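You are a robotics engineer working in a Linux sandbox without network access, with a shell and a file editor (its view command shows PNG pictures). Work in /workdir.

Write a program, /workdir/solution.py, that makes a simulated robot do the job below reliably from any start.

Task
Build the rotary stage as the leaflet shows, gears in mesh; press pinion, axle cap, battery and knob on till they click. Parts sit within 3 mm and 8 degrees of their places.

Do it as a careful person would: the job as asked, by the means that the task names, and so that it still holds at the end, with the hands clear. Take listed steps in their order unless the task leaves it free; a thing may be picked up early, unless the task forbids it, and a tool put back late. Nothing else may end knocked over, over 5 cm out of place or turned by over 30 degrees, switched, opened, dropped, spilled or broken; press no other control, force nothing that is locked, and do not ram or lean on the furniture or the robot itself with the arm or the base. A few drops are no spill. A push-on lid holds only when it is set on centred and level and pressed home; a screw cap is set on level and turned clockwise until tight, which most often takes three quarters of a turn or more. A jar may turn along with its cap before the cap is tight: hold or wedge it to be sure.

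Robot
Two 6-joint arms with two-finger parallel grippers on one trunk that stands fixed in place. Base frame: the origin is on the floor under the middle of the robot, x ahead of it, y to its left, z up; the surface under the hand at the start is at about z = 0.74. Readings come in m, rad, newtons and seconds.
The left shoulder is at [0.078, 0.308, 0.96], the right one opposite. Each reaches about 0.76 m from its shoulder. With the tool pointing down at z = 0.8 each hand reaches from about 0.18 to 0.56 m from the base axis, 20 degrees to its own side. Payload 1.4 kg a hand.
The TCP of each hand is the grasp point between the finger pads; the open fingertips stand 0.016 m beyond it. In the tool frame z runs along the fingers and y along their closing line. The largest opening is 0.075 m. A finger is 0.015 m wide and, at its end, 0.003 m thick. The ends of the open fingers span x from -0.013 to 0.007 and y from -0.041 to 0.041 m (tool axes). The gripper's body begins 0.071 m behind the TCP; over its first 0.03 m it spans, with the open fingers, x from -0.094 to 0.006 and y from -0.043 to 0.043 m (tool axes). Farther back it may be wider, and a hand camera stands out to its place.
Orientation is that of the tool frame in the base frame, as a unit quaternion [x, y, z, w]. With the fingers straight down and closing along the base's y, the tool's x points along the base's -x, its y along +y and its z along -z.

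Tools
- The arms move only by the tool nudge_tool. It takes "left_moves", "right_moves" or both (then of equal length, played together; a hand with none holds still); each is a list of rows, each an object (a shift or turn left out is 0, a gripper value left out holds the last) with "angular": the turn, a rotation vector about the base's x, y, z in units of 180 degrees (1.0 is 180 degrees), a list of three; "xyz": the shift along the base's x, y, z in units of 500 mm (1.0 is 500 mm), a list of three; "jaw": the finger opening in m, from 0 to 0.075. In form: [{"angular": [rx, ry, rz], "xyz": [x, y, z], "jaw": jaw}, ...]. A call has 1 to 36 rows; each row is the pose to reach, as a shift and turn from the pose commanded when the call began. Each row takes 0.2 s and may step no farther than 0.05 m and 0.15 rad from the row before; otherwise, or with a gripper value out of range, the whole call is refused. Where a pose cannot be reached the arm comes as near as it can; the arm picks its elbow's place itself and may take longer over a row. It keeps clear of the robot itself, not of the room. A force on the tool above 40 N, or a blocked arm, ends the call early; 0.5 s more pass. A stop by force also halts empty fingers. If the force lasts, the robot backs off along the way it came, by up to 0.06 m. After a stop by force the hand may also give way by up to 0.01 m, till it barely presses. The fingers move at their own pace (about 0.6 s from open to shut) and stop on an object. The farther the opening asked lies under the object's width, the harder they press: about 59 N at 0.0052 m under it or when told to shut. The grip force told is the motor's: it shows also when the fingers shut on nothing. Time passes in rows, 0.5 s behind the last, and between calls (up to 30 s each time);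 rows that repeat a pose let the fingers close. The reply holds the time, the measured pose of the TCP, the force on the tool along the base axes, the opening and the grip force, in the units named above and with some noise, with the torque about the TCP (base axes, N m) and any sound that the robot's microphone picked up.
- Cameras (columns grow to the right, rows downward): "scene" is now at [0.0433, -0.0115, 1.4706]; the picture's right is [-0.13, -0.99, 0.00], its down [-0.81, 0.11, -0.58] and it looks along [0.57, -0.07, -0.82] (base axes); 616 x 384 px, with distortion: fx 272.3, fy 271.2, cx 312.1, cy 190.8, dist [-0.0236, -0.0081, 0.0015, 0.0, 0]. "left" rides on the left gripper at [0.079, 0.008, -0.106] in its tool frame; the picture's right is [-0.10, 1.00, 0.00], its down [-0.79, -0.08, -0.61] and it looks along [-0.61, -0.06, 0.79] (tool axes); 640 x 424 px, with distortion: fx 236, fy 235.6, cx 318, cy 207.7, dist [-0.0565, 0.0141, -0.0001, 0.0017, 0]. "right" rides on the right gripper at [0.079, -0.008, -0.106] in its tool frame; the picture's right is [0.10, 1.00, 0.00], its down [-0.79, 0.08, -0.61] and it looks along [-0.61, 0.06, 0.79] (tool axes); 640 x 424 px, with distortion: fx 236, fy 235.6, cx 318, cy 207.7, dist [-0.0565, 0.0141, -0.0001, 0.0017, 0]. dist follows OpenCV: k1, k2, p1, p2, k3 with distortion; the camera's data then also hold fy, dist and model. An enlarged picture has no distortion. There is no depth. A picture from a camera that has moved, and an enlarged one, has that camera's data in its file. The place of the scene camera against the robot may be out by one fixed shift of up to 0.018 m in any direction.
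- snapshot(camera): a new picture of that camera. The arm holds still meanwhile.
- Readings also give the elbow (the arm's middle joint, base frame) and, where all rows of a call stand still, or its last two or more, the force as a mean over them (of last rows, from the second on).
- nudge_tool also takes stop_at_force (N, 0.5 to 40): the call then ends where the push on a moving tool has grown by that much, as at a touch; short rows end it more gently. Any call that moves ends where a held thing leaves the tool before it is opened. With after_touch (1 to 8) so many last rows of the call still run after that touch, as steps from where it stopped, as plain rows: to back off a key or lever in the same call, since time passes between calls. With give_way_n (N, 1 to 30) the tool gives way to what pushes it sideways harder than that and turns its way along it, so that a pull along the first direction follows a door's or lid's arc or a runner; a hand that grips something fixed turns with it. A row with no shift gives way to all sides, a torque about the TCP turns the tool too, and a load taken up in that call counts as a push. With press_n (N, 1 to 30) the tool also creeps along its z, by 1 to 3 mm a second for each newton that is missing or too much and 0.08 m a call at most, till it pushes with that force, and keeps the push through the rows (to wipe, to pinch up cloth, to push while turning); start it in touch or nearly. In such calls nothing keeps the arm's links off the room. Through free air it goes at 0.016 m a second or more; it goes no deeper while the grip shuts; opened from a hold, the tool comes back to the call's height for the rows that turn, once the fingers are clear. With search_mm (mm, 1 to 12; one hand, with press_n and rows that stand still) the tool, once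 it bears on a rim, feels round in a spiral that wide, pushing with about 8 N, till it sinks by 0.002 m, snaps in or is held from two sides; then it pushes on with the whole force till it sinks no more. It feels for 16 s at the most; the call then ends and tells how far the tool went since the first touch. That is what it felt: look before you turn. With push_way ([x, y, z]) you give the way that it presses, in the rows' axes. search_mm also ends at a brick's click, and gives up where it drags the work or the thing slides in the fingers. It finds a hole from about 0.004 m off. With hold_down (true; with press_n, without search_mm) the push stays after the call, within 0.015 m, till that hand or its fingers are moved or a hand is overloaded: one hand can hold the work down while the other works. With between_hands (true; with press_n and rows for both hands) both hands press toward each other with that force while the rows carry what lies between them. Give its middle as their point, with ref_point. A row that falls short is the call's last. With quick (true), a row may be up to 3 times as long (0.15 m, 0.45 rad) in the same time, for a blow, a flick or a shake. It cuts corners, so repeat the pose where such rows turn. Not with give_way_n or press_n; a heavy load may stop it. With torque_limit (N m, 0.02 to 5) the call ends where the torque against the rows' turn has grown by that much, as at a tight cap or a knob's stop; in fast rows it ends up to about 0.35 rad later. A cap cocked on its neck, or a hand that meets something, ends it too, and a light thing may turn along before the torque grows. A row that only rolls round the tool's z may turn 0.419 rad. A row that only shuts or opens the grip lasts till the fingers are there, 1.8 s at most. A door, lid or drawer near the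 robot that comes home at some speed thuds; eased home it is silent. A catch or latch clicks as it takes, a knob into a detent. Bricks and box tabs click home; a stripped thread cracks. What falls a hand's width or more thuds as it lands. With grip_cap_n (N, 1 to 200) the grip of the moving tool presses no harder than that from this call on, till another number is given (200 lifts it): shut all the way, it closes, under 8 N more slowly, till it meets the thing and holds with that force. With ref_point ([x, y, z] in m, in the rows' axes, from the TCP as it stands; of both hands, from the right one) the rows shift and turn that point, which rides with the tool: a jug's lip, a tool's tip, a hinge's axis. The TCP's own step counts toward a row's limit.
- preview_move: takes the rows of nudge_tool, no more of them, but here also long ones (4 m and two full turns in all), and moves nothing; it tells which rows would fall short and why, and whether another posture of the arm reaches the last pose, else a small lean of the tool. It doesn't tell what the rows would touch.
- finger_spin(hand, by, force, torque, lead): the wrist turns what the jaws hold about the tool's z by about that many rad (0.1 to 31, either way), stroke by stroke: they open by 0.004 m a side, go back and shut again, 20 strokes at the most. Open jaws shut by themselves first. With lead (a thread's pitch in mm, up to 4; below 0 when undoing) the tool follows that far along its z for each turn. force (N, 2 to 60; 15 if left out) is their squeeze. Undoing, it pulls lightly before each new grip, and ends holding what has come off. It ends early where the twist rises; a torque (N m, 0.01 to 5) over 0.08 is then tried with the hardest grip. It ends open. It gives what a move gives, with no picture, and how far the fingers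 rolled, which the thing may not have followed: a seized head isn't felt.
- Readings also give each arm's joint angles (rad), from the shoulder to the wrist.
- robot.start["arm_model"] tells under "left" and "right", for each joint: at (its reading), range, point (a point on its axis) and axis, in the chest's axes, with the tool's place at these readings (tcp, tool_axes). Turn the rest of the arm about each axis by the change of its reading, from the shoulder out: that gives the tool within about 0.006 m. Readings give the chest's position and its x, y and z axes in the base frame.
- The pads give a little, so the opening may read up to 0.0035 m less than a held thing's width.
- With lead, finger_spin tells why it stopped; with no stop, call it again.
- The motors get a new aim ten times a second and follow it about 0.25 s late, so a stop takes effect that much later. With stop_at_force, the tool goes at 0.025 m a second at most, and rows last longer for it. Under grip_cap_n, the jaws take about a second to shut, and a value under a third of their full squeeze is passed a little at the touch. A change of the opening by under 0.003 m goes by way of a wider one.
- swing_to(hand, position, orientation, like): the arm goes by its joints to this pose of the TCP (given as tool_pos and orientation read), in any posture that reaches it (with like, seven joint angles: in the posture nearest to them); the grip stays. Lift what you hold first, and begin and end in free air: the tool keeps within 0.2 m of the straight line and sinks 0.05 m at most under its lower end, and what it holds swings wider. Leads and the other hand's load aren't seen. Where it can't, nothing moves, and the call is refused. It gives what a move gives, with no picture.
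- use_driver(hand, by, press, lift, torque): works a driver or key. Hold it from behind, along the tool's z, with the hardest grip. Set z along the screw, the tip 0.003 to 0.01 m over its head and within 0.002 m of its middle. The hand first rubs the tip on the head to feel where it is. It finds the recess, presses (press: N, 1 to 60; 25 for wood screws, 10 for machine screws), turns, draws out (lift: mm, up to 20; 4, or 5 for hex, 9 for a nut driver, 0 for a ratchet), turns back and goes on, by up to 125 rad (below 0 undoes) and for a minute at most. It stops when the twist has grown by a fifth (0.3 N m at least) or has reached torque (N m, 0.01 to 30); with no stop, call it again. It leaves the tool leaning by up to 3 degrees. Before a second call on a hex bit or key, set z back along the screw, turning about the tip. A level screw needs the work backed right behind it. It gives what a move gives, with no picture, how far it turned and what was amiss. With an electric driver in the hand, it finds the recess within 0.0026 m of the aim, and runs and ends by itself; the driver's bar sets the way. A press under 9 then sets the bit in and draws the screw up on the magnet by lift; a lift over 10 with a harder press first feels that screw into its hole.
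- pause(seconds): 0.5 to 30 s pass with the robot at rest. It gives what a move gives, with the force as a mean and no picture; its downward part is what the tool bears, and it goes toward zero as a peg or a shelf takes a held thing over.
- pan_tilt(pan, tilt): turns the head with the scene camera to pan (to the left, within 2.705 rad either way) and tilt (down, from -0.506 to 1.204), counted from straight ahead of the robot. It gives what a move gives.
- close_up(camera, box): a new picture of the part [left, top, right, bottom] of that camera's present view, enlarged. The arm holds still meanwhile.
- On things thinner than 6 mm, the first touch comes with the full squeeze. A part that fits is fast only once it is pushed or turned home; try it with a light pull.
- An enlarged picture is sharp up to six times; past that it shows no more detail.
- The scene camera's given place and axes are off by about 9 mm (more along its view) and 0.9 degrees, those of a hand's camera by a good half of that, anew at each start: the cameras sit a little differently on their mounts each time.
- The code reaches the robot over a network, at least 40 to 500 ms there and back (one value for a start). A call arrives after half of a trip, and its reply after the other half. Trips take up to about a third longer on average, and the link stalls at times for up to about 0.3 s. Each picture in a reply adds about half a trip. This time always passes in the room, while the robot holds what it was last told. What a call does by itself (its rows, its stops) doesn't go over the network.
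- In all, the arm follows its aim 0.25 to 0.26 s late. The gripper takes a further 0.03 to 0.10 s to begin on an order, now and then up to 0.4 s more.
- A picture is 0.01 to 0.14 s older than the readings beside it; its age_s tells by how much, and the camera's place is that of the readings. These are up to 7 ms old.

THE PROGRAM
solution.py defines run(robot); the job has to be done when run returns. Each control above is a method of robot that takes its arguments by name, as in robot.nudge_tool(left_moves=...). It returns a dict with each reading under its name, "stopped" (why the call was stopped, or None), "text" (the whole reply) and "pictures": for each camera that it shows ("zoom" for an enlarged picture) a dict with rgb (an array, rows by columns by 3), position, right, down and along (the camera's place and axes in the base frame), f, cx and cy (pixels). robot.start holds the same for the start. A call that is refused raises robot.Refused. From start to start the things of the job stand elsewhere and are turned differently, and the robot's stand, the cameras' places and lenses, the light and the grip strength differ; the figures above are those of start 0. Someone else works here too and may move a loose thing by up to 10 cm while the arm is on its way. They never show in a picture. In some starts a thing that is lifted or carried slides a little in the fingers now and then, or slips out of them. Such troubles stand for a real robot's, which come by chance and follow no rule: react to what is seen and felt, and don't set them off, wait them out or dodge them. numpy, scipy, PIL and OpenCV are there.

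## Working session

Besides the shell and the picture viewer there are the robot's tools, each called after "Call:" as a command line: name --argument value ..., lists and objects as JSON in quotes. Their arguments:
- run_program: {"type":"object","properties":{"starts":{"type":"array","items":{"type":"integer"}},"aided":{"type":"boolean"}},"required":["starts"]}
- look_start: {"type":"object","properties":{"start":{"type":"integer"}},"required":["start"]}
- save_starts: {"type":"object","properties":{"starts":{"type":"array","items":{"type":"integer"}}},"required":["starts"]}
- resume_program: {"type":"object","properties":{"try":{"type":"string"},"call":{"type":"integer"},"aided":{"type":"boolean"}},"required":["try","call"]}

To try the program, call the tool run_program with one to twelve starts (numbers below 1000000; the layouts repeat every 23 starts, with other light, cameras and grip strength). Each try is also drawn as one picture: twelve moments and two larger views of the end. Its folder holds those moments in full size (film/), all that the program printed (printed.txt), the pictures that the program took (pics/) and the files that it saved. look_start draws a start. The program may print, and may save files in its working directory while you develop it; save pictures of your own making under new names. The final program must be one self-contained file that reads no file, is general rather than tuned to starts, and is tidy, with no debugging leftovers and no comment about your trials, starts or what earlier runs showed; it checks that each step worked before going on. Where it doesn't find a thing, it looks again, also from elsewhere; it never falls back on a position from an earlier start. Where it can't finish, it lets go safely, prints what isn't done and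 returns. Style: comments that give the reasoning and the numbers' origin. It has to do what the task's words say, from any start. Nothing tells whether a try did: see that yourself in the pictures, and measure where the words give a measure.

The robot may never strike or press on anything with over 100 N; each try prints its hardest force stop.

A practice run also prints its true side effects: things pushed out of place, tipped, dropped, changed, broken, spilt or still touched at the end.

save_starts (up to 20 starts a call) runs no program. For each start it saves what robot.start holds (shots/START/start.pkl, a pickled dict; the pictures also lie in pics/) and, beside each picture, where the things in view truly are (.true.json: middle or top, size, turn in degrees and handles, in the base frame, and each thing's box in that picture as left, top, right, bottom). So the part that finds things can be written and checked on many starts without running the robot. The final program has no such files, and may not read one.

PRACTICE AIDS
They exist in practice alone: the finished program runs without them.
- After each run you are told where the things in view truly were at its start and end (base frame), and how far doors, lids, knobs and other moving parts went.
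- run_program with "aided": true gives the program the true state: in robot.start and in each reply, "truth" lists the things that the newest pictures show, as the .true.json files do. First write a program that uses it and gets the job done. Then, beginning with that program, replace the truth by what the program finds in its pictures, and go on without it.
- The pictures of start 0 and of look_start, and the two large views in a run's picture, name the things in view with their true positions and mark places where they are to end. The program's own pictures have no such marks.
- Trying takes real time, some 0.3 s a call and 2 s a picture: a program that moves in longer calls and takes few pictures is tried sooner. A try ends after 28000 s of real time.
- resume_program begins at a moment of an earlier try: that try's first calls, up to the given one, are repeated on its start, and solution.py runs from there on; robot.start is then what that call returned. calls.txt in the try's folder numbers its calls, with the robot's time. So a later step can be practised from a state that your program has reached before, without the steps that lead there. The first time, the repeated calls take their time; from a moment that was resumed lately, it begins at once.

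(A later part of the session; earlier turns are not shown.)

```bash
cd /workdir && cat src/a_geometry.py src/b_models.py
```

```text
import copy
import itertools
import math
import re

import cv2
import numpy as np
from scipy.spatial import ConvexHull
from scipy.spatial.transform import Rotation

# Lengths are in mm and angles in degrees, except where they go to or come from the robot.
# A pose is a 4 x 4 matrix that takes a body's own coordinates to those of its parent frame.

UP = np.array([0.0, 0.0, 1.0])


def pose(shift=(0, 0, 0), turn=None):
    result = np.eye(4)
    result[:3, 3] = shift
    if turn is not None:
        result[:3, :3] = turn
    return result


def spin(vector):
    """The turn that a rotation vector (degrees) stands for."""
    return cv2.Rodrigues(np.radians(np.asarray(vector, float)))[0]


def spin_of(turn):
    return np.degrees(Rotation.from_matrix(turn[:3, :3]).as_rotvec())


def upright(x, y, z, yaw=0.0):
    return pose((x, y, z), spin((0, 0, yaw)))


def raised(frame, by):
    return pose(UP * by) @ frame


def inverse(frame):
    return pose(-frame[:3, :3].T @ frame[:3, 3], frame[:3, :3].T)


def carry(frame, points):
    return np.asarray(points, float) @ frame[:3, :3].T + frame[:3, 3]


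def turned(frame, vector, pivot):
    """The frame after a turn about a point of its parent frame."""
    turn = spin(vector)
    return pose(pivot - turn @ pivot, turn) @ frame


def flipped(frame, middle):
    """The frame turned end for end about a point of its own."""
    return turned(frame, 180 * frame[:3, 0], carry(frame, middle))


def unit(vectors):
    vectors = np.asarray(vectors, float)
    return vectors / np.maximum(np.linalg.norm(vectors, axis=-1, keepdims=True), 1e-9)


def heading(vector):
    return math.degrees(math.atan2(vector[1], vector[0]))


def toward(angle):
    return np.array([math.cos(math.radians(angle)), math.sin(math.radians(angle)), 0.0])


def wrap(angle, period=360.0):
    return (angle + period / 2) % period - period / 2


def lean(frame):
    """By how many degrees a body's z axis is off its parent's."""
    return math.degrees(math.acos(np.clip(frame[2, 2], -1, 1)))


def levelling(axis, goal=UP):
    """The shortest turn that lays axis on goal."""
    cross = np.cross(axis, goal)
    return unit(cross) * math.degrees(math.atan2(np.linalg.norm(cross), np.dot(axis, goal)))


def by_score(result):
    return result[0]


def circle(radius, at=(0, 0), corners=48, phase=0.0):
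    angles = math.radians(phase) + np.arange(corners) * 2 * np.pi / corners
    return np.asarray(at, float) + radius * np.c_[np.cos(angles), np.sin(angles)]


def oblong(length, width, at=(0, 0), rounding=0.0):
    signs = ((1, 1), (-1, 1), (-1, -1), (1, -1))
    arcs = [circle(rounding, (sx * (length / 2 - rounding), sy * (width / 2 - rounding)), 16, 90 * k)
            [:5 if rounding else 1] for k, (sx, sy) in enumerate(signs)]
    return np.vstack(arcs) + at


def toothed(teeth, flank):
    """A gear's outline with a tooth on the x axis; flank lists (radius, half thickness), root to tip."""
    side = np.array([(math.sqrt(r * r - h * h), h) for r, h in flank])
    tooth = np.vstack([side * (1, -1), side[::-1]])
    return np.vstack([tooth @ spin((0, 0, 360 * k / teeth))[:2, :2].T for k in range(teeth)])


# An edge is sought as a fall in one mix of red, green and blue from inside a face to outside it.
BRIGHT, DARK, EITHER, UNSEEN = "bright", "dark", "either", None
MIXES = {BRIGHT: (.33, .34, .33), DARK: (-.33, -.34, -.33), EITHER: (.33, .34, .33),
         "red": (.8, -.4, -.4), "orange": (.7, -.1, -.6), "yellow": (.45, .35, -.8),
         "green": (-.6, .9, -.3), "blue": (-.65, -.1, .75)}
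MIX_NAMES = list(MIXES)
MIX_WEIGHTS = np.array([MIXES[name] for name in MIX_NAMES], np.float32)


class Solid:
    """An outline with holes, drawn upward from z0 to z1.

    rim, foot, side and crease tell how the edges show: those of the top, the bottom and the wall against
    what lies behind, and that of an end against its own wall. A hole shows only its nearer edge, as
    bore tells; without a bore it is a window, with edges like those outside.
    """

    def __init__(self, outline, z0, z1, holes=(), fillet=0.0, foot_fillet=0.0,
                 rim=BRIGHT, crease=BRIGHT, foot=UNSEEN, side=UNSEEN, bore=BRIGHT):
        self.z0, self.z1, self.fillet, self.foot_fillet = z0, z1, fillet, foot_fillet
        self.shows = dict(rim=rim, crease=crease, foot=foot, side=side, bore=bore)
        loops = [outline] + [hole[::-1] for hole in holes]
        self.count = len(outline)
        self.start = np.vstack(loops)
        self.run = np.vstack([np.roll(loop, -1, 0) - loop for loop in loops])
        self.normal = unit(np.c_[self.run[:, 1], -self.run[:, 0]])
        self.corners = np.array([(*xy, z) for z in (z0, z1) for xy in outline])
        self.middle = outline.mean(0)
        radii = np.linalg.norm(outline - self.middle, axis=1)
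        self.radius, self.round = radii.max(), self.count > 12 and np.ptp(radii) < 1e-6

    def shifted(self, by):
        twin = copy.copy(self)
        twin.start, twin.middle, twin.corners = self.start + by[:2], self.middle + by[:2], self.corners + by
        twin.z0, twin.z1 = self.z0 + by[2], self.z1 + by[2]
        return twin

    def edges(self, eye, step):
        """Rows of (point, direction along the edge, direction out of the face, mix) as seen from eye."""
        lengths = np.linalg.norm(self.run, axis=1)
        ends = np.cumsum(lengths)
        marks = np.arange(step / 2, ends[-1], step)
        k = np.searchsorted(ends, marks)
        flat = self.start[k] + self.run[k] * (1 - (ends[k] - marks) / lengths[k])[:, None]
        zeros = np.zeros(len(k))
        # A circle's edge is taken as smooth, or its corners would seem to tell how it is turned.
        out = np.c_[np.where((self.round & (k < self.count))[:, None], unit(flat - self.middle), self.normal[k]), zeros]
        along = np.c_[-out[:, 1], out[:, 0], zeros]
        faces = np.einsum("ij,ij->i", eye[:2] - self.start, self.normal) > 0
        outer, facing = (k < self.count) | (not self.shows["bore"]), faces[k]

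        # On a face seen at under 8 degrees, holes and print blur into its outline.
        steep = abs(eye[2] - self.z1) > 0.14 * np.maximum(np.linalg.norm(eye[:2] - flat, axis=1), math.hypot(*eye[:2]))
        rows, bulky = [], (k < self.count) & (self.z1 - self.z0 > 1)
        for contour, z, fillet, way in (("rim", self.z1, self.fillet, 1), ("foot", self.z0, self.foot_fillet, -1)):
            # A rounded edge shows where the line of sight grazes it.
            sharp = np.c_[flat, zeros + z]
            core = sharp - fillet * (out + way * UP)
            normal = unit(np.cross(along, core - eye))
            grazed = core + fillet * normal * np.sign(np.einsum("ij,ij->i", normal, out + way * UP))[:, None]
            if (eye[2] - z) * way > 0:
                kinds = [(contour, grazed, out, outer & ~facing & (steep | bulky)),
                         ("crease", sharp, out, outer & facing & steep), ("bore", sharp, out, ~outer & steep)]
            else:
                kinds = [(contour, grazed, way * UP + 0 * out, outer & facing & (steep | bulky))]
            rows += [np.c_[points, along, outward, zeros + MIX_NAMES.index(self.shows[kind])][chosen]
                     for kind, points, outward, chosen in kinds if self.shows[kind]]
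        if self.shows["side"]:
            heights = np.arange(self.z0 + self.foot_fillet + step / 2, self.z1 - self.fillet, step)
            for i in np.flatnonzero(faces[:self.count] != np.roll(faces[:self.count], 1)):
                outward = unit(self.normal[i] + self.normal[(i - 1) % self.count])
                rows += [[[*self.start[i], z, *UP, *outward, 0, MIX_NAMES.index(self.shows["side"])]] for z in heights]
        return np.vstack(rows) if rows else np.zeros((0, 10))

    def covers(self, flat):
        """Which points of the plane lie within the outline and in no hole."""
        rise = flat[:, 1:] - self.start[:, 1]
        crossed = (rise >= 0) != (rise >= self.run[:, 1])
        where = self.start[:, 0] + rise * self.run[:, 0] / np.where(self.run[:, 1] == 0, 1, self.run[:, 1])
        return (crossed & (where > flat[:, :1])).sum(1) % 2 == 1

    def hides(self, points, eye):
        """Which points this solid hides from eye. The first 0.4 mm don't count: edges lie on solids."""
        rays = eye - points
        rise = np.where(np.abs(rays[:, 2]) < 1e-6, 1e-6, rays[:, 2])
        low, high = (self.z0 - points[:, 2]) / rise, (self.z1 - 0.4 * self.fillet - points[:, 2]) / rise
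        enter = np.maximum(np.minimum(low, high), (0.4 + self.fillet + self.foot_fillet) / np.linalg.norm(rays, axis=1))
        leave = np.minimum(np.maximum(low, high), 1)
        a, d = points[:, :2] + enter[:, None] * rays[:, :2], (leave - enter)[:, None] * rays[:, :2]
        nearest = np.clip(np.einsum("ij,ij->i", self.middle - a, d) / (np.einsum("ij,ij->i", d, d) + 1e-9), 0, 1)
        hidden = (enter < leave) & (np.linalg.norm(a + nearest[:, None] * d - self.middle, axis=1) < self.radius)
        if hidden.any():
            a, d = a[hidden], d[hidden]
            gx, gy = self.start[:, 0] - a[:, :1], self.start[:, 1] - a[:, 1:]
            skew = d[:, :1] * self.run[:, 1] - d[:, 1:] * self.run[:, 0] + 1e-12
            on_ray, on_edge = (gx * self.run[:, 1] - gy * self.run[:, 0]) / skew, (gx * d[:, 1:] - gy * d[:, :1]) / skew
            hidden[hidden] = ((on_ray > 0) & (on_ray < 1) & (on_edge >= 0) & (on_edge < 1)).any(1) | self.covers(a)
        return hidden

    def distance(self, points):
        """How far points are from this solid; 0 within it."""
        gap = points[:, None, :2] - self.start
        share = np.clip(np.einsum("ijk,jk->ij", gap, self.run) / np.einsum("jk,jk->j", self.run, self.run), 0, 1)
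        aside = np.linalg.norm(gap - share[..., None] * self.run, axis=2).min(1) * ~self.covers(points[:, :2])
        return np.hypot(aside, np.maximum(0, np.maximum(points[:, 2] - self.z1, self.z0 - points[:, 2])))


class Hull:
    """A convex piece of any shape. It hides what lies within margin of it; only its contour shows."""

    def __init__(self, corners, shows=UNSEEN, margin=0.0):
        self.hull, self.shows, self.margin = ConvexHull(corners), shows, margin

    def edges(self, eye, step):
        hull, rows = self.hull, [np.zeros((0, 10))]
        faces = hull.equations[:, :3] @ eye + hull.equations[:, 3] > 0
        for i, k in zip(*np.nonzero(faces[:, None] & ~faces[hull.neighbors] & bool(self.shows))):
            a, b = hull.points[np.delete(hull.simplices[i], k)]
            marks = np.arange(step / 2, np.linalg.norm(b - a), step)[:, None]
            rest = np.r_[unit(b - a), unit(a - hull.points.mean(0)), MIX_NAMES.index(self.shows)]
            rows.append(np.c_[a + marks * unit(b - a), rest + 0 * marks])
        return np.vstack(rows)

    def hides(self, points, eye):
        normals, offsets = self.hull.equations[:, :3], self.hull.equations[:, 3] - self.margin
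        height, slope = points @ normals.T + offsets, (eye - points) @ normals.T + 1e-9
        crossing = -height / slope
        enter = np.maximum(np.where(slope < 0, crossing, 0).max(1), 0)
        leave = np.minimum(np.where(slope > 0, crossing, 1).min(1), 1)
        return (leave - enter) * np.linalg.norm(eye - points, axis=1) > 0.5


# ---------------------------------------------------------------- the kit and the gripper

# All sizes were measured on the kit. The base's frame lies on the middle of the plate's top, with x to
# the right and y away as the leaflet draws it. A part's frame lies on the middle of its foot.

TABLE = -12.0  # the plate is 10 mm thick and stands on 2 mm feet
BLOCK, HUB = 20.0, 9.0  # the heights of the block on which the platter is laid out, and of its hub, sunk in that
SPINDLE, AXLE, DIAL = (0.0, 0.0), (46.94, 27.1), (79.0, -79.0)
MOTOR, BATTERY = (62.53, -2.21), (-28.0, -74.0)
SOCKETS = [tuple(70 * toward(angle)[:2]) for angle in (85, 200, 312)]


def cradle(at, length, width, gap, height, wall=2.88):
    """Two brackets that leave a gap for the fingers in the middle of each long side."""
    x, y = length / 2, width / 2
    bracket = np.array([(gap / 2, y), (gap / 2, y - wall), (x - wall, y - wall), (x - wall, wall - y),
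                        (gap / 2, wall - y), (gap / 2, -y), (x, -y), (x, y)])
    return [Solid(bracket * sign + at, 0, height) for sign in (1, -1)]


def pin(radius, at, z0, z1):
    return Solid(circle(radius, at), z0, z1, fillet=0.5, rim=EITHER, crease=UNSEEN, side=DARK)


BASE = [Solid(oblong(200, 200, rounding=4), -10, 0, fillet=3.5, foot_fillet=3.5, crease=UNSEEN, foot=BRIGHT),
        *[Solid(circle(13.42, at), 0, 10, [circle(10.42, at)]) for at in SOCKETS],
        *cradle(MOTOR, 42.8, 32.8, 16.35, 11), *cradle(BATTERY, 81.9, 27.9, 32.3, 9),
        pin(5, SPINDLE, 0, 35.8), pin(3, AXLE, 23.8, 41.2), pin(3, DIAL, 6, 16.2),
        Solid(circle(6.87, AXLE), 0, 23.8, rim=EITHER, side=DARK),
        Solid(circle(8, DIAL, 6, 30), 0, 6, rim=DARK, crease=EITHER, side=DARK, foot=DARK),
        *[Solid(circle(3.3, at), 0, 1.5, rim=DARK, crease=UNSEEN, foot=DARK)
          for at in ((87, 87), (-87, 87), (-87, -87))]]


def dyed(colour, **others):
    return {"rim": colour, "foot": colour, "side": colour, **others}


def gear(teeth, root, tip, colour, holes=()):
    flank = [(root + share * (tip - root), half) for share, half in ((0, 2.05), (.5, 1.88), (.78, 1.3), (1, .53))]
    return Solid(toothed(teeth, flank), 0, 9.5, holes, **dyed(colour))


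SHAPES = {
    "bush": [Solid(circle(8.95), 0, 23.85, [circle(5.5)], 0.3, 0.3, **dyed("yellow", crease=EITHER, side=EITHER, bore=EITHER))],
    "motor": [Solid(oblong(36, 26, rounding=0.5), 0, 22, (), 0.3, 1.8, **dyed(EITHER, crease=EITHER)),
              Solid(circle(5.8), 22, 24.1, **dyed("yellow", crease=UNSEEN)),
              Solid(circle(2.45), 24.1, 32.7, fillet=0.7, rim=EITHER, crease=UNSEEN, side=EITHER)],
    "pinion": [gear(10, 11.58, 17.4, "red", [circle(2.8)]), Solid(circle(7.27), 9.5, 17.6, fillet=0.5, rim=EITHER, side=EITHER)],
    "idler": [gear(12, 14.6, 20.4, "yellow", [circle(3.4)])],
    "cap": [Solid(circle(8), 0, 11.7, fillet=1.3, foot_fillet=0.5, **dyed("green", crease=UNSEEN))],
    "gear": [gear(24, 32.47, 38.4, "blue"), Solid(circle(15.93), 9.5, 23.4, [circle(8.5)], rim=EITHER)],
    "post": [Solid(circle(10), 0, 42.8, (), 1.7, 1.7, **dyed(DARK, crease=UNSEEN)),
             Solid(circle(5.5), 42.8, 47.5, rim=UNSEEN, crease=UNSEEN)],  # its ball mirrors the room
    "battery": [Solid(oblong(75, 20.8), 0, 23.6, **dyed(DARK, crease=EITHER))],
    "knob": [Solid(circle(10.25), 0, 11, **dyed("orange", rim=UNSEEN, crease=UNSEEN)),
             Solid(circle(9.8), 11, 17, fillet=1.5, **dyed("orange", crease=UNSEEN, foot=UNSEEN))],
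    "platter": [Solid(circle(85, corners=96), 0, 7.9, [oblong(27.9, 34.2, (x, 0), 4) for x in (31, -31)],
                      **dyed(DARK, crease=UNSEEN, bore=UNSEEN)),
                *[Solid(oblong(9.4, 1.8, (77.9, 0)) @ spin(UP * angle)[:2, :2], 7.9, 8) for angle in range(0, 360, 30)]],
}


UPRIGHT, ACROSS, ON_SIDE, ON_END, INVERTED = (0, 0, 0), (0, 0, 90), (90, 0, 0), (0, 90, 0), (180, 0, 0)


def patch(length, width, z):
    """Points all over an oblong about the z axis."""
    return np.array(list(itertools.product(np.linspace(-length, length, 25) / 2, np.linspace(-width, width, 11) / 2, [z])))


class Kind:
    """What there is to know about one kind of part.

    paint: the colour by which it is sought; the grey motor is sought by its brass collar.
    period: the turn after which it looks the same (0 if it is round).
    grips: (the turn that takes the y axis to the pads' closing line, the width between the pads).
    holds: (the fingertips' height over its foot, how far they reach past its axis when leaning most).
    entry: how far above its seat it first meets its counterpart.
    topples: the turns to the other postures in which it can rest, but for those as good as upright.
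        Upside down, motor and pinion rest askew on an edge and their shaft or hub.
    mark: where a label, a bore or a ball tells one face from the opposite one.
    catches: heights at which shut fingers can push it along without tipping it, 2 mm under an edge.
    """

    def __init__(self, name, paint, period, grips, holds, entry, topples=(), mark=None, catches=(), clicks=False):
        self.name, self.paint, self.period, self.grips, self.holds = name, paint, period, grips, holds
        self.entry, self.mark, self.catches, self.clicks = entry, mark, catches, clicks
        self.solids = SHAPES[name]
        self.painted = {"motor": self.solids[1:2], "platter": self.solids[:1]}.get(name, self.solids)
        self.corners = np.vstack([solid.corners for solid in self.solids])
        self.height = max(solid.z1 for solid in self.solids)
        self.middle = UP * self.solids[0].z1 / 2
        self.size = max(self.solids[0].radius, self.height / 2)
        self.level = TABLE + BLOCK * (name == "platter")  # on which it is laid out
        self.rests = [pose(turn=spin(turn)) @ pose(-self.middle) for turn in [UPRIGHT, *topples]]
        self.rests = [pose(-UP * carry(rest, self.corners)[:, 2].min()) @ rest for rest in self.rests]

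    def in_shade(self):
        """The same kind where it catches the light and so may be lighter than the shadow beside it."""
        twin = copy.deepcopy(self)
        for solid in twin.solids:
            solid.shows = {edge: EITHER if shows == DARK else shows for edge, shows in solid.shows.items()}
        return twin

    def fallen_grips(self):
        """(where, turn, width, dislike) for a toppled part: about its middle, end to end or, if long, near an end."""
        lengths = np.ptp(self.solids[0].corners, axis=0)
        along = np.eye(3)[lengths.argmax()] * (lengths.max() / 2 - 10)
        shifts = (0, 1, -1) if lengths.max() > 2 * lengths.min() > 30 else (0,)
        return [(UP * self.height / 2, ON_SIDE, self.height, 1.0),
                *[(self.middle + shift * along, *grip, 0.3 + abs(shift)) for grip in self.grips for shift in shifts]]

    def yaws(self, rest, step):
        """The turns, some step apart, in which a posture looks different."""
        period = self.period if abs(rest[2, 2]) > 0.9 else 360
        return np.arange(0, period, min(step, period / 6)) if period else [0]


KINDS = {kind.name: kind for kind in (
    Kind("bush", "yellow", 0, [(UPRIGHT, 18)], [(9, 0), (13, 0)], 35.8, [ON_END], catches=[8]),
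    Kind("motor", "yellow", 180, [(UPRIGHT, 26), (ACROSS, 36)], [(14, 7)], 11,
         [ON_SIDE, ON_END, (0, 146, 0), (135, 0, 0)], catches=[20]),
    Kind("pinion", "red", 36, [(ACROSS, 34.8)], [(2, 2), (4, 2)], 9,
         [ON_END, INVERTED, (0, 141, 0)], catches=[7.5, 15.6], clicks=True),
    Kind("idler", "yellow", 30, [(UPRIGHT, 40.8)], [(2, 2), (4, 2)], 17.4, [ON_END], catches=[7.5]),
    Kind("cap", "green", 0, [(UPRIGHT, 16)], [(3, 0)], 7.2, [ON_END, INVERTED], patch(9, 9, 0), [9.7], clicks=True),
    Kind("gear", "blue", 15, [(UPRIGHT, 32)], [(13, 0)], 11.8, catches=[19]),
    Kind("post", DARK, 0, [(UPRIGHT, 20)], [(18, 0), (24, 0), (29, 0)], 10, [ON_END], patch(8, 8, 44)),
    Kind("battery", DARK, 180, [(UPRIGHT, 21)], [(13, 7)], 9, [ON_SIDE, ON_END, INVERTED],
         patch(40, 13, 23.6), [21.6], clicks=True),
    Kind("knob", "orange", 0, [(UPRIGHT, 21)], [(4, 0)], 10.2, [ON_END, INVERTED], patch(9, 9, 0), [8, 15], clicks=True),
    Kind("platter", DARK, 180, [(ACROSS, 34.2)], [(0.5, 7), (2.5, -1)], 8.4))}

# The leaflet's steps in their order, each part with its seat. The gears' turns are the leaflet's, in
# which they mesh.
STEPS = [("bush", upright(*SPINDLE, 0)), ("motor", upright(*MOTOR, 0)), ("pinion", upright(*MOTOR, 24, 7.2)),
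         ("idler", upright(*AXLE, 23.8, 15)), ("cap", upright(*AXLE, 34)), ("gear", upright(*SPINDLE, 24)),
         *[("post", upright(*at, 0)) for at in SOCKETS],
         ("battery", upright(*BATTERY, 0)), ("knob", upright(*DIAL, 6)), ("platter", upright(*SPINDLE, 48))]


class Part:
    def __init__(self, kind, frame):
        self.kind, self.frame, self.seated = kind, frame, False

    @property
    def middle(self):
        return carry(self.frame, self.kind.middle)

    @property
    def landmarks(self):
        """Its round pieces in the base's frame. However it turns on its seat, they stay where they are."""
        return [solid.shifted(self.frame[:3, 3]) for solid in self.kind.solids if solid.round and self.seated]

    @property
    def readings(self):
        """The poses that it may be taken to have: a toppled bush or idler is alike at both ends."""
        alike = self.kind.name in ("bush", "idler") and lean(self.frame) > 45
        return [self.frame] + [flipped(self.frame, self.kind.middle)] * alike

    @property
    def top(self):
        return carry(self.frame, self.kind.corners)[:, 2].max()


# A finger's cross-sections at its tip, knee and root; y counts from the face of the pad.
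FINGER = np.array([[(3.4, 0, 15.8), (4, 2.6, 15.8), (-6.5, 1.9, 15.8), (-6.5, 0, 15.8)],
                   [(10.1, 0, -11.3), (4.6, 6.9, -11.3), (-28.8, 6, -11.9), (-28.8, 0, -11.9)],
                   [(6, 0, -58), (5.3, 24.7, -58), (-60, 28, -50), (-60, 0, -46)]])


def fingers(opening, shows=UNSEEN, margin=0.0):
    """Both fingers in the tool's frame, each as two wedges."""
    return [Hull((np.vstack(FINGER[k:k + 2]) + (0, opening / 2, 0)) * (1, side, 1), shows, margin)
            for side in (1, -1) for k in (0, 1)]


# Fingers, gripper, camera and wrist, generously, as they hide things from the head.
ARM_END = [*fingers(34, margin=4), Hull(np.array(list(itertools.product((-105, 20), (-60, 60), (-230, -55))), float)),
           Hull(np.array(list(itertools.product((0, 105), (-30, 30), (-135, -80))), float))]
```

```bash
cd /workdir && cat dev/t43.py; cat dev/tail_drop.py; cat dev/ed.py; ls runs | tail -20
```

```text
"""replay of the head's search: t43.py run:call:name"""
from show import *
import time,common
np.set_printoptions(precision=1,suppress=True,linewidth=200)
common.note=print
def V(d,L,n):
    v=View(view_of(d,n));v.camera=L['cams'][n];v.height_doubt=.7;return v
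def replay(run,n0,name):
    d,L=load(run);S=[n for n,(nm,k,r) in enumerate(L['log']) if nm=='close_up' and k['camera']=='scene']
    first=[n for n in S if n+3 in S and n+1 in S and n+2 in S and L['log'][n][1]['box'][2]-L['log'][n][1]['box'][0]>170 and L['log'][n-1][1].get('box',[0,0,999])[2]-L['log'][n-1][1].get('box',[0])[0]<170]
    b=min(n for n in first if n>=n0);a=max(n for n in first if n<b)
    P=[Paints(V(d,L,b+k),V(d,L,a+k)) for k in range(4)]
    pl=[p for p in L['plans'] if p[0]>=b][0][4]
    things=[(KINDS[n].solids,f) for n,f,me in pl if n!=name or any(np.linalg.norm((f-s)[:3,3])<.1 for _,s in STEPS)]
    zooms=[];n=b+4
    while n in S: zooms.append(V(d,L,n));n+=1
    def look(m,margin):
        print(' look',m)
        room=lambda v:np.minimum(*(lambda px:(px,v.size-px))(v.pixels(carry(inverse(v.camera),m)))).min()
        good=[v for v in zooms if room(v)>150]
        return max(good or [p.view for p in P],key=room)
    print('==',run,a,b)
    for k in range(SEARCH_ORDER.count(name)-sum(t[0] is KINDS[name].solids for t in things)):
        t0=time.time();f=spot(KINDS[name],P,things,look);print('FOUND',None if f is None else (f[:3,3],round(lean(f))),f'{time.time()-t0:.0f}s')
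        if f is not None: things.append((KINDS[name].solids,f))
if __name__=='__main__':
    for a in sys.argv[1:]:
        run,n,name=a.split(':');replay(run,int(n),name)
# drop injection: the parts named are let fall once on the way to the seat; only the steps in ONLY are made
def _run(robot):
    robot=spy(robot);job=Job(robot);DEV['cap']=1600;fit=job.fit;left=dict(DROPS);rng=np.random.default_rng(int(1e4*robot.start['left_tool_pos'][0]))
    def dropping(move):
        hand=move.hand;part=hand.part
        if left.get(part.kind.name) and not job.tried:
            left[part.kind.name]-=1;start=hand.tool;share=rng.uniform(*SHARE)
            goal=raised(move.goal,part.kind.entry+22)@inverse(hand.held)
            mid=goal.copy();mid[:3,3]=start[:3,3]+share*(goal-start)[:3,3];mid[2,3]=job.cruise(hand,goal)
            hand.travel(hand.within_reach(mid,25),mid[2,3])
            hand.move(hand.within_reach(pose(25*unit((goal-start)[:3,3]*(1,1,0)))@hand.tool,25),stride=12,jaw=hand.width+12)
            note('DROPPED',part.kind.name,round(share,2),(hand.tool@hand.held)[:3,3])
            raise Trouble('dropped')
        return fit(move)
    job.fit=dropping
    for name,seat in STEPS:
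        if name in ONLY:
            try: job.step(name,seat);note('STEP DONE',name)
            except Trouble as t:
                note('STEP FAILED',name);print('FAILED',name)
                if name in('bush','motor','pinion','idler'): break
    print('done')
    for hand in job.hands: job.park(hand)
    job.head.look(np.zeros(3),200)
def sub(p,a,b,n=1):
    p='/workdir/src/'+p.replace('.py','')+'.py';s=open(p).read();assert s.count(a)>=1,(p,a);open(p,'w').write(s.replace(a,b) if n==0 else s.replace(a,b,n))
def between(p,a,b,new):
    p='/workdir/src/'+p.replace('.py','')+'.py';s=open(p).read();i=s.index(a);j=s.index(b,i+1) if b else len(s);open(p,'w').write(s[:i]+new+s[j:])
033_start73
033_start75
033_start78
034_start96
034_start98
035_start73
035_start76
035_start78
036_start32
036_start34
036_start37
036_start40
036_start42
036_start43
036_start53
036_start68
037_start73
037_start76
037_start80
037_start83
```

```bash
cd /workdir && cat src/c_vision.py src/e_plan.py
```

```text
# ---------------------------------------------------------------- fitting shapes to pictures

class View:
    """An enlarged picture, which is a plain pinhole picture."""

    def __init__(self, picture):
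        self.rgb = picture["rgb"].astype(np.float32)
        self.size = np.array(self.rgb.shape[1::-1])
        self.f, self.centre = picture["f"], np.array([picture["cx"], picture["cy"]])
        self.camera = camera_pose(picture)
        self.blind, self.height_doubt = [], 2.5  # what rides with the camera; how sure its height is (mm)

    def pixels(self, points):
        return self.centre + self.f * points[..., :2] / np.maximum(points[..., 2:], 1.0)

    def rays(self, pixels):
        flat = (np.asarray(pixels, float) - self.centre) / self.f
        return np.concatenate([flat, np.ones(flat.shape[:-1] + (1,))], -1)

    def likeliest(self, point, guess, spreads):
        """Of the points in line with the camera and the one given, that nearest to a guess with these spreads."""
        ray = (point - self.camera[:3, 3]) / spreads
        return self.camera[:3, 3] + ray * spreads * (ray @ ((guess - self.camera[:3, 3]) / spreads)) / (ray @ ray)

    def holds(self, pixels, border):
        return np.all((pixels >= border) & (pixels <= self.size - 1 - border), -1)

    def colours(self, pixels, blur=0.0):
        image = cv2.GaussianBlur(self.rgb, (0, 0), blur) if blur > 0.4 else self.rgb
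        pixels = pixels.astype(np.float32)
        return cv2.remap(image, pixels[..., 0], pixels[..., 1], cv2.INTER_LINEAR, borderMode=cv2.BORDER_REPLICATE)


def camera_pose(picture):
    left, _, right = np.linalg.svd(np.array([picture["right"], picture["down"], picture["along"]]).T)
    return pose(1000 * np.array(picture["position"]), left @ right)


def in_line(camera, point, height):
    """The point at that height which is in line with the camera and the point given."""
    ray = unit(point - camera[:3, 3])
    return camera[:3, 3] + ray * (height - camera[2, 3]) / min(ray[2], -0.05)


def hidden(points, others):
    """Which points (camera frame) lie behind one of the others, given as (solids, pose) pairs."""
    result = np.zeros(len(points), bool)
    for solids, frame in others:
        back = inverse(frame)
        local = carry(back, points)
        for solid in solids:
            result |= solid.hides(local, back[:3, 3])
    return result


class Edges:
    """The points of a body's edges that a view should show, with their normals in the picture."""

    def __init__(self, view, solids, frame, others=(), step=2.0, border=4):
        rows = np.vstack([solid.edges(inverse(frame)[:3, 3], step) for solid in solids])
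        points = carry(frame, rows[:, :3])
        pixels = view.pixels(points)
        along = view.pixels(points + 0.1 * rows[:, 3:6] @ frame[:3, :3].T) - pixels
        out = view.pixels(points + 0.1 * rows[:, 6:9] @ frame[:3, :3].T) - pixels
        normals = unit(along[:, ::-1] * (1, -1))
        normals *= np.where(np.einsum("ij,ij->i", normals, out) < 0, -1, 1)[:, None]
        # An edge seen nearly end on has no clear direction in the picture.
        keep = (points[:, 2] > 20) & view.holds(pixels, border)
        keep &= np.linalg.norm(along, axis=1) * points[:, 2] / view.f > 0.025
        keep[keep] = ~hidden(points[keep], [(solids, frame), *others])
        self.view, self.keep, self.points, self.depths = view, keep, rows[keep, :3], points[keep, 2]
        self.pixels, self.normals, self.mix = pixels[keep], normals[keep], rows[keep, 9].astype(int)

    def falls(self, pixels, blur):
        """How much each edge's mix falls across it at these pixels (edges x places x 2)."""
        across = self.normals[:, None] * max(1.0, blur)
        change = self.view.colours(pixels - across, blur) - self.view.colours(pixels + across, blur)
        fall = np.einsum("ijk,ik->ij", change, MIX_WEIGHTS[self.mix])
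        return np.where((self.mix == MIX_NAMES.index(EITHER))[:, None], np.abs(fall), fall)

    def seek(self, reach):
        """Finds the best edge within reach (pixels) of each point: its offset, and its worth from 0 to 1."""
        stride = max(0.5, reach / 10)
        offsets = np.arange(-math.ceil(reach / stride) - 1, math.ceil(reach / stride) + 2) * stride
        fall = self.falls(self.pixels[:, None] + offsets[:, None] * self.normals[:, None], max(0.8, stride))
        mid = fall[:, 1:-1]
        peaks = (mid >= fall[:, :-2]) & (mid > fall[:, 2:]) & (mid > FAINTEST)
        merit = peaks * np.sqrt(np.clip(mid, 0, 60)) * np.exp(-0.5 * (offsets[1:-1] / (0.6 * reach)) ** 2)
        row, best = np.arange(len(fall)), merit.argmax(1) + 1
        before, top, after = fall[row, best - 1], fall[row, best], fall[row, best + 1]
        offset = offsets[best] + stride * np.clip(0.5 * (after - before) / np.maximum(2 * top - before - after, 1e-3), -1, 1)
        return offset, (merit.max(1) > 0) * np.clip(top / CLEAR, 0, 1)


FAINTEST, CLEAR = 2.5, 14.0  # grey levels across an edge: just above the grain, and beyond doubt


def doubt(shift, turn, axes=np.eye(3)):
    """The weights of a prior pose from its spreads (mm, degrees), each one number or three along axes."""
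    weights = np.zeros((6, 6))
    weights[:3, :3] = axes @ np.diag(np.ones(3) / np.square(turn)) @ axes.T
    weights[3:, 3:] = axes @ np.diag(np.ones(3) / np.square(shift)) @ axes.T
    return weights


class Fit:
    """The pose in the camera's frame at which a body's edges lie on those of one or more views.

    The prior pose counts with the weights given, for turns about pivot. Each round seeks edges within
    a smaller reach (mm across the line of sight). Afterward, share tells how much of the outline
    was found where it should be, found how many mm of edge that is, and spread how sure the pose is.
    """

    def __init__(self, views, solids, prior, weights, pivot, reaches, others=(), begin=None, step=1.5):
        self.frame = prior if begin is None else begin
        self.share, self.found, self.spread = 0.0, 0.0, np.linalg.inv(weights)
        for reach in reaches:
            marks = [self.gather(view, solids, others, step * max(1.0, reach / 2), reach) for view in views]
            marks = np.vstack(marks)
            if len(marks) < 6:
                self.share = self.found = 0.0
                return
            for narrow in (1.0, 0.7, 0.5, 0.35, 0.35):
                miss = self.improve(marks, prior, weights, pivot, narrow)
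            good = (marks[:, 6] > 0.25) & (np.abs(miss) < np.maximum(0.3 * marks[:, 8], 2 * marks[:, 7]))
            self.share, self.found = good.mean(), good.sum() * step * max(1.0, reach / 2)
            self.marks, self.good = marks, good

    def gather(self, view, solids, others, step, reach):
        """Rows of (point, normal, place of the edge found, worth, noise, reach), as tangents of angles."""
        edges = Edges(view, solids, self.frame, others, step)
        if not len(edges.points):
            return np.zeros((0, 9))
        pixels = max(2.0, reach * view.f / np.median(edges.depths))
        offset, worth = edges.seek(pixels)
        place = np.einsum("ij,ij->i", edges.normals, edges.pixels - view.centre) + offset
        # Neighbouring points share their errors, so noise is per 4 mm of edge: 0.3 pixels and 0.06 mm.
        noise = np.hypot(np.hypot(0.3, 0.04 * pixels) / view.f, 0.06 / edges.depths)
        return np.c_[edges.points, edges.normals, place / view.f, worth, noise * max(1.0, 4 / step) ** 0.5,
                     np.full(len(place), pixels / view.f)]

    def improve(self, marks, prior, weights, pivot, narrow):
        """One Gauss-Newton step, with Tukey's weights against edges of other things."""
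        points, normals = carry(self.frame, marks[:, :3]), marks[:, 3:5]
        centre = carry(self.frame @ inverse(prior), pivot)
        place = np.einsum("ij,ij->i", normals, points[:, :2] / points[:, 2:])
        miss = marks[:, 5] - place
        slope = np.c_[normals, -place] / points[:, 2:]
        jacobian = np.c_[np.radians(np.cross(points - centre, slope)), slope]
        limit = np.maximum(1.5 * narrow * marks[:, 8], 2 * marks[:, 7])
        weight = marks[:, 6] * np.clip(1 - (miss / limit) ** 2, 0, 1) ** 2 / marks[:, 7] ** 2
        off = np.r_[spin_of(self.frame[:3, :3] @ prior[:3, :3].T), centre - pivot]
        self.spread = np.linalg.inv(jacobian.T @ (weight[:, None] * jacobian) + weights)
        change = self.spread @ (jacobian.T @ (weight * miss) - weights @ off)
        self.frame = pose(change[3:]) @ turned(self.frame, change[:3], centre)
        return miss


def sweep(view, solids, frames, reach, others=(), step=3.0, keep=1):
    """Slides trial poses over the picture by up to reach (mm). Gives the best as (pose slid, trial pose)."""
    results = []
    for frame in frames:
        edges = Edges(view, solids, frame, others, step)
        if len(edges.points) < 6:
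            continue
        depth = np.median(edges.depths)
        stride = max(1.0, reach * view.f / depth / 12)
        grid = np.arange(-12, 13) * stride
        shifts = np.stack(np.meshgrid(grid, grid), -1).reshape(-1, 2)
        score = np.tanh(edges.falls(edges.pixels[:, None] + shifts, 0.7 * stride) / (1.5 * CLEAR)).mean(0)
        best = score.argmax()
        middle = edges.pixels.mean(0)
        ray, moved = view.rays(middle), view.rays(middle + shifts[best])
        results.append((score[best], pose(depth * (moved - ray)) @ frame, frame))
    return [result[1:] for result in sorted(results, key=lambda result: -result[0])[:keep]]


# ---------------------------------------------------------------- choosing hand and grip

# The stretch of table that belongs to this job, in the base's frame: the table ends before it, the
# leaflet stands behind it, and other work lies to both sides.
NEAR, FAR = np.array([-560, -235]), np.array([560, 275])

TILTS = (-20, -10, 0, 10, 20, 27, 33, 38, 42, 46, 50, 53, 56)
PICK_ROOM, RELEASE_ROOM = 14, 6  # how much wider than the part the fingers stand (mm)

# Rolled on its side, the hand can take the platter by the rim, which is in reach 100 mm sooner than the
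# bar between its windows. At this tilt the gripper just clears the table. With the fingertips' middle at
# this place in the platter's frame, the pads overlap the rim by 20 mm and touch it when so far apart.
RIM_TILT, RIM_TIP, RIM_SPAN = 58, (-62.3, 0, -1.3), 21.8

# A cost of 1 stands for a posture that is a little awkward. A new grip or a drag is worth a few of those.
DETOUR, DRAG, LAST_RESORT, IMPOSSIBLE = 2.0, 3.5, 10.0, 1e3


def on_table(points, border=0):
    return np.all(points[..., :2] > NEAR + border) and np.all(points[..., :2] < FAR - border)


def gripper_points(opening):
    """Points on the outside of fingers, body, wrist and camera in the tool's frame, some 5 mm apart below."""
    rings = np.vstack([np.linspace(FINGER[0], FINGER[1], 7), np.linspace(FINGER[1], FINGER[2], 7)[1:]])
    skin = np.vstack([np.linspace(rings[:, k], rings[:, k + 1], count, endpoint=False).reshape(-1, 3)
                      for k, count in enumerate((2, 5, 2))] + [rings[:, 3]]) + (0, opening / 2, 0)
    body = [(x, y, z) for y in np.linspace(-50, 50, 9) for x, z in
            [(8, -104), (8, -83), *[(x, -62) for x in np.linspace(-94, 8, 8)]]]
    flanks = list(itertools.product(np.linspace(-94, 8, 8), (-50, 50), np.linspace(-115, -75, 4)))
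    wrist = [(x, y, z) for x, y in circle(38, (-44, 0), 12) for z in (-135, -160, -185)]
    case = np.array([(62, -119), (96, -93), (110, -111), (76, -137)])  # 42 x 42 x 23 mm, behind the lens
    camera = [(x, y, z) for y in (-21, -7, 7, 21) for k in range(3) for x, z in np.linspace(case[k], case[k + 1], 4)]
    stalk = np.linspace((8, 0, -102), (62, 0, -102), 6)
    return np.vstack([skin, skin * (1, -1, 1), body, flanks, wrist, camera, stalk])


class Relief:
    """The heights of the things on a 1 mm grid, grown sideways by each of the margins."""

    MARGINS, CORNER, SIZE = (1, 2, 4, 6, 9), np.array([-750, -550]), np.array([1500, 950])

    def __init__(self, things):
        # The leaflet's easel leans back from a line 250 mm behind the middle of the base.
        x, y = np.meshgrid(*(start + np.arange(count) for start, count in zip(self.CORNER, self.SIZE)))
        heights = np.maximum(TABLE, np.where(np.abs(x) < 250, 1.5 * (y - 250), TABLE)).astype(np.float32)
        blocks = []
        for solids, frame in things:
            for solid in solids:
                corners = carry(frame, solid.corners)
                outline = corners[:solid.count] if lean(frame) < 3 else corners[ConvexHull(corners[:, :2]).vertices]
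                blocks.append((corners[:, 2].max(), np.round(outline[:, :2] - self.CORNER).astype(np.int32)))
        for top, outline in sorted(blocks, key=lambda block: block[0]):
            cv2.fillPoly(heights, [outline], float(top))
        self.grown = [cv2.dilate(heights, cv2.getStructuringElement(cv2.MORPH_ELLIPSE, (2 * margin + 1,) * 2)).ravel()
                      for margin in self.MARGINS]

    def cells(self, points):
        cells = np.clip(np.round(points[..., :2] - self.CORNER).astype(int), 0, self.SIZE - 1)
        return cells[..., 1] * self.SIZE[0] + cells[..., 0]

    def bare(self, outline):
        """Whether the table is bare within an outline and for 4 mm around it."""
        rim = np.linspace(outline, np.roll(outline, 1, 0), 8).reshape(-1, outline.shape[1])
        points = np.linspace(rim.mean(0), rim, 4)
        return on_table(points, 25) and self.grown[2][self.cells(points)].max() <= TABLE

    def clearance(self, tools, opening):
        """The least gap (mm) at each tool pose. Fingertips may come right down on what is below them."""
        local = gripper_points(opening)
        points = (local @ tools[:, :3, :3].transpose(0, 2, 1) + tools[:, None, :3, 3]).astype(np.float32)
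        cells, ease = self.cells(points), np.where(local[:, 2] > -5, 30, 1)
        gaps = [np.minimum(margin, (points[..., 2] - grown[cells] + 0.5) * ease)
                for margin, grown in zip(self.MARGINS, self.grown)]
        return np.max(gaps, 0).min(1)


def upright_grip(tilt, low, past):
    """The tool's pose in a part's frame with the lowest corner of the fingertips at height low.

    The part's axis runs through the middle of upright pads, and ever nearer to that corner the more
    they lean, so that the pads bear on it as far down as they can. On flat sides the whole
    overlap bears, so there leaning pads had better reach on past the axis.
    """
    turn = tool_turn(0, tilt)
    ahead = past * max(0, tilt) / max(TILTS) - math.copysign(5 - abs(tilt) / 12, tilt)
    return pose((ahead, 0, low) - turn @ FINGER[0, 0 if tilt >= 0 else 3], turn)


class Move:
    """One hand taking a part to a goal, with grip as the tool's pose in the part's frame.

    A drag has no width or opening, and a shift for its goal.
    """

    def __init__(self, cost, hand, grip, goal, width=0, opening=0, to_seat=False):
        self.cost, self.hand, self.grip, self.goal = cost, hand, grip, goal
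        self.width, self.opening, self.to_seat = width, opening, to_seat


class Stop:
    """A pose for a part, with the cost of each grip there and the cost of the way on to the seat."""

    def __init__(self, frame, costs, onward):
        self.frame, self.costs, self.onward = frame, costs, onward
        self.least = costs.min(2)  # a grip's twins are all one to the part


class Planner:
    """Finds the easiest way to its seat for one part, with either hand, among the things given."""

    def __init__(self, hands, kind, frame, things, tried, room):
        self.hands, self.kind, self.frame, self.tried, self.room = hands, kind, frame, tried, room
        self.relief, self.toppled = Relief(things), lean(frame) > 45
        grips = [(pose(turn=spin(turn)) @ upright_grip(tilt, *hold), width, 0.1 * rank)
                 for turn, width in kind.grips for tilt in TILTS for rank, hold in enumerate(kind.holds)]
        self.for_seat = len(grips)
        if self.toppled:
            # The hand can lean from -40 to 53 degrees over the table, which just turns a part by a quarter.
            grips += [(pose(place, spin(turn) @ tool_turn(0, tilt + quarter)) @ pose((1.5, 0, 2 - TIP[2])), width, dislike)
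                      for place, turn, width, dislike in kind.fallen_grips()
                      for tilt in (0, 20, 38, 50, 53) for quarter in range(0, 360, 90)]
        if kind.name == "platter":
            grips += [(upright(0, 0, 0, yaw) @ pose(RIM_TIP, tool_turn(0, RIM_TILT, roll)) @ pose(-TIP), RIM_SPAN, 0.0)
                      for yaw in range(0, 180, 10) for roll in (90, -90)]
        self.twins = np.array([upright(0, 0, 0, yaw) for yaw in range(0, 360, kind.period or 10)])
        grips, self.widths, self.dislike = (np.array(column) for column in zip(*grips))
        self.grips = self.twins @ grips[:, None]

    def effort(self, hand, tools, openings, cost=0):
        """How awkward each tool pose is, from the arm's posture and the room around the hand."""
        # Nearly upright fingers bear best on a part and give the camera its best view.
        down = -tools[..., 2, 2]
        cost = cost + np.where(down < 0.42, IMPOSSIBLE, (np.degrees(np.arccos(np.clip(down, -1, 1))) / 55) ** 2)
        for rise, least_bend in ((0, LEAST_BEND + 5), (35, LEAST_BEND - 3)):
            # A nearly straight elbow has little reach to spare, and turns small errors into large ones. The
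            # reach is only known to some 8 mm, so the last of it isn't ruled out.
            angles = hand.angles_for(raised(tools, rise))
            bend, slack = angles[..., 2], np.delete(np.minimum(angles - LOWEST, HIGHEST - angles), 2, -1).min(-1)
            cost += np.where((bend + rise == 0) | (bend > 150) | (slack < 3), IMPOSSIBLE, LAST_RESORT * (bend < least_bend)
                             + (np.maximum(0, 45 - bend) / 17) ** 3 / 2 + (np.maximum(0, 14 - slack) / 8) ** 2 / 2)
        for opening in np.unique(openings):
            chosen = (cost < IMPOSSIBLE) & (openings == opening)
            if chosen.any():
                gap = self.relief.clearance(tools[chosen], opening)
                cost[chosen] += np.where(gap < 1, IMPOSSIBLE, ((9 - gap) / 4) ** 2)
        for tool in (tool for other, tool in self.tried if other is hand):
            # Where a hand has been before, it had better come in turned by 25 degrees or more.
            near = np.linalg.norm(tools[..., :2, 3] - tool[:2, 3], axis=-1) < 45
            cost += 2 * near * np.exp(-np.square(tools[..., :3, :3] - tool[:3, :3]).sum((-1, -2)) / 0.25)
        return cost

    def stop(self, frame, room=PICK_ROOM, onward=IMPOSSIBLE):
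        tools = frame @ self.grips
        # The pads should close on the level, except on the platter's rim.
        slope = (self.widths[:, None] != RIM_SPAN) * np.abs(tools[..., 2, 1])
        cost = self.dislike[:, None] + np.where(slope < 0.65, (slope / 0.2) ** 2, IMPOSSIBLE)
        return Stop(frame, np.array([self.effort(hand, tools, self.widths[:, None] + room, cost) for hand in self.hands]), onward)

    def best(self, start, stops):
        """The move from start to one of the stops that costs least with all that follows it."""
        total = np.array([start.least + stop.least + stop.onward for stop in stops])
        index, side, grip = np.unravel_index(total.argmin(), total.shape)
        first, second = start.costs[side, grip].argmin(), stops[index].costs[side, grip].argmin()
        goal = stops[index].frame @ self.twins[second] @ inverse(self.twins[first])
        width = self.widths[grip]
        return Move(total.min(), self.hands[side], self.grips[grip, first], goal, width, width + self.room, index == 0)

    def halts(self):
        """Poses on bare table near the base in which the part can be gripped anew."""
        shoulders, kind, spots = np.array([hand.shoulder[:2, 3] for hand in self.hands]), self.kind, []
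        for spot in sorted(itertools.product(range(-225, 226, 15), range(-180, 166, 15)),
                           key=lambda spot: np.linalg.norm(shoulders - spot, axis=1).max()):
            if all(math.dist(spot, other) > 55 for other in spots) and self.relief.bare(circle(min(kind.size + 19, 90), spot, 12)):
                spots.append(spot)
        rests = [rest for rest in kind.rests if np.abs(rest[2, :3]).max() > 0.99] if self.toppled else kind.rests[:1]
        return [upright(*spot, kind.level, yaw) @ rest for spot in spots[:6 if self.toppled else 16] for rest in rests
                for yaw in (kind.yaws(rest, 30) if kind.period == 180 or 45 < lean(rest) < 135 else [0])]

    def behind(self, turns, way):
        """Tool poses in which shut fingers stand ready to push the part that way.

        Their last 14 mm are centred on the line of the push. They stand 2 mm off the part, or rest on its
        edge. The gear is too wide to reach behind, but steady enough to be drawn by a fingertip in its bore.
        """
        if self.kind.name == "gear":
            return np.array([pose(carry(self.frame, UP * self.kind.catches[0]) - turn @ SHUT_TIP, turn) for turn in turns])
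        tools = np.array([pose(carry(self.frame, UP * height) - turn @ (SHUT_TIP - 7 * UP), turn)
                          for height in self.kind.catches for turn in turns])
        points = gripper_points(0) @ tools[:, :3, :3].transpose(0, 2, 1) + tools[:, None, :3, 3]
        sides, back = np.array([-toward(heading(way) + angle) for angle in range(-84, 85, 7)]), 0
        for solid in self.kind.solids:
            corners = carry(self.frame, solid.corners)
            within = ((corners @ sides.T).max(0) + 2 - points @ sides.T) / -(sides @ way)
            back = np.maximum(back, (within.min(-1) * (points[..., 2] < corners[:, 2].max() - 2.5)).max(-1))
        tools[:, :3, 3] -= back[:, None] * way
        return tools

    def best_drag(self, hand, stops, move):
        """The move given, or a better one in which shut fingers push the part straight over bare table.

        Rolled on its side, the hand reaches some 60 mm farther. Where no one push brings the part
        within a grip, the one that brings it nearest will do.
        """
        outward, shut = (self.frame - hand.shoulder)[:3, 3] * (1, 1, 0), np.zeros(1)
        turns = [tool_turn(heading(outward) + yaw, tilt, roll) for yaw in (0, 25, -25) for tilt in (30, 38, 45, 52, 58, 64)
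                 for roll in (0, 90, -90, 105, -105)]
        outline = carry(self.frame, self.kind.corners[:self.kind.solids[0].count])
        for angle in sorted(range(-90, 91, 10), key=abs):
            way = -toward(heading(outward) + angle)
            tools = self.behind(turns, way)
            costs = self.effort(hand, tools, shut)
            for length in range(20, 250, 15):
                costs = np.maximum(costs, self.effort(hand, pose(length * way) @ tools, shut))
                spent = DRAG + costs.min() + length / 80
                if spent > min(move.cost, IMPOSSIBLE) or not self.relief.bare(outline + length * way):
                    break
                rest = self.best(self.stop(pose(length * way) @ self.frame), stops).cost
                total = spent + min(rest, np.linalg.norm(outward + length * way) / 5)
                if total < move.cost:
                    move = Move(total, hand, inverse(self.frame) @ tools[costs.argmin()], length * way)
        return move

    def first_move(self, seat):
        """The move to the seat or, where that is awkward, one after which the rest is easier."""
        start, stops = self.stop(self.frame, self.room), [self.stop(seat, RELEASE_ROOM, 0)]
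        stops[0].least[:, self.for_seat:] = IMPOSSIBLE
        move, placing = self.best(start, stops), stops[0].least.min()
        if move.cost > start.least.min() + placing + DETOUR or move.cost > placing + DRAG:
            stops += [self.stop(halt) for halt in self.halts()]
            for _ in range(3 if self.toppled else 1):
                for stop in stops[1:]:
                    # The platter had better not be carried across the stage by its rim.
                    across = self.kind.name == "platter" and stop.frame[0, 3] * self.frame[0, 3] < 0
                    stop.onward = self.best(stop, stops).cost + DETOUR * (1 + across)
            move = self.best(start, stops)
        if move.cost > placing + DRAG and self.kind.catches and lean(self.frame) < 3:
            for hand in self.hands:
                move = self.best_drag(hand, stops, move)
        return move
```

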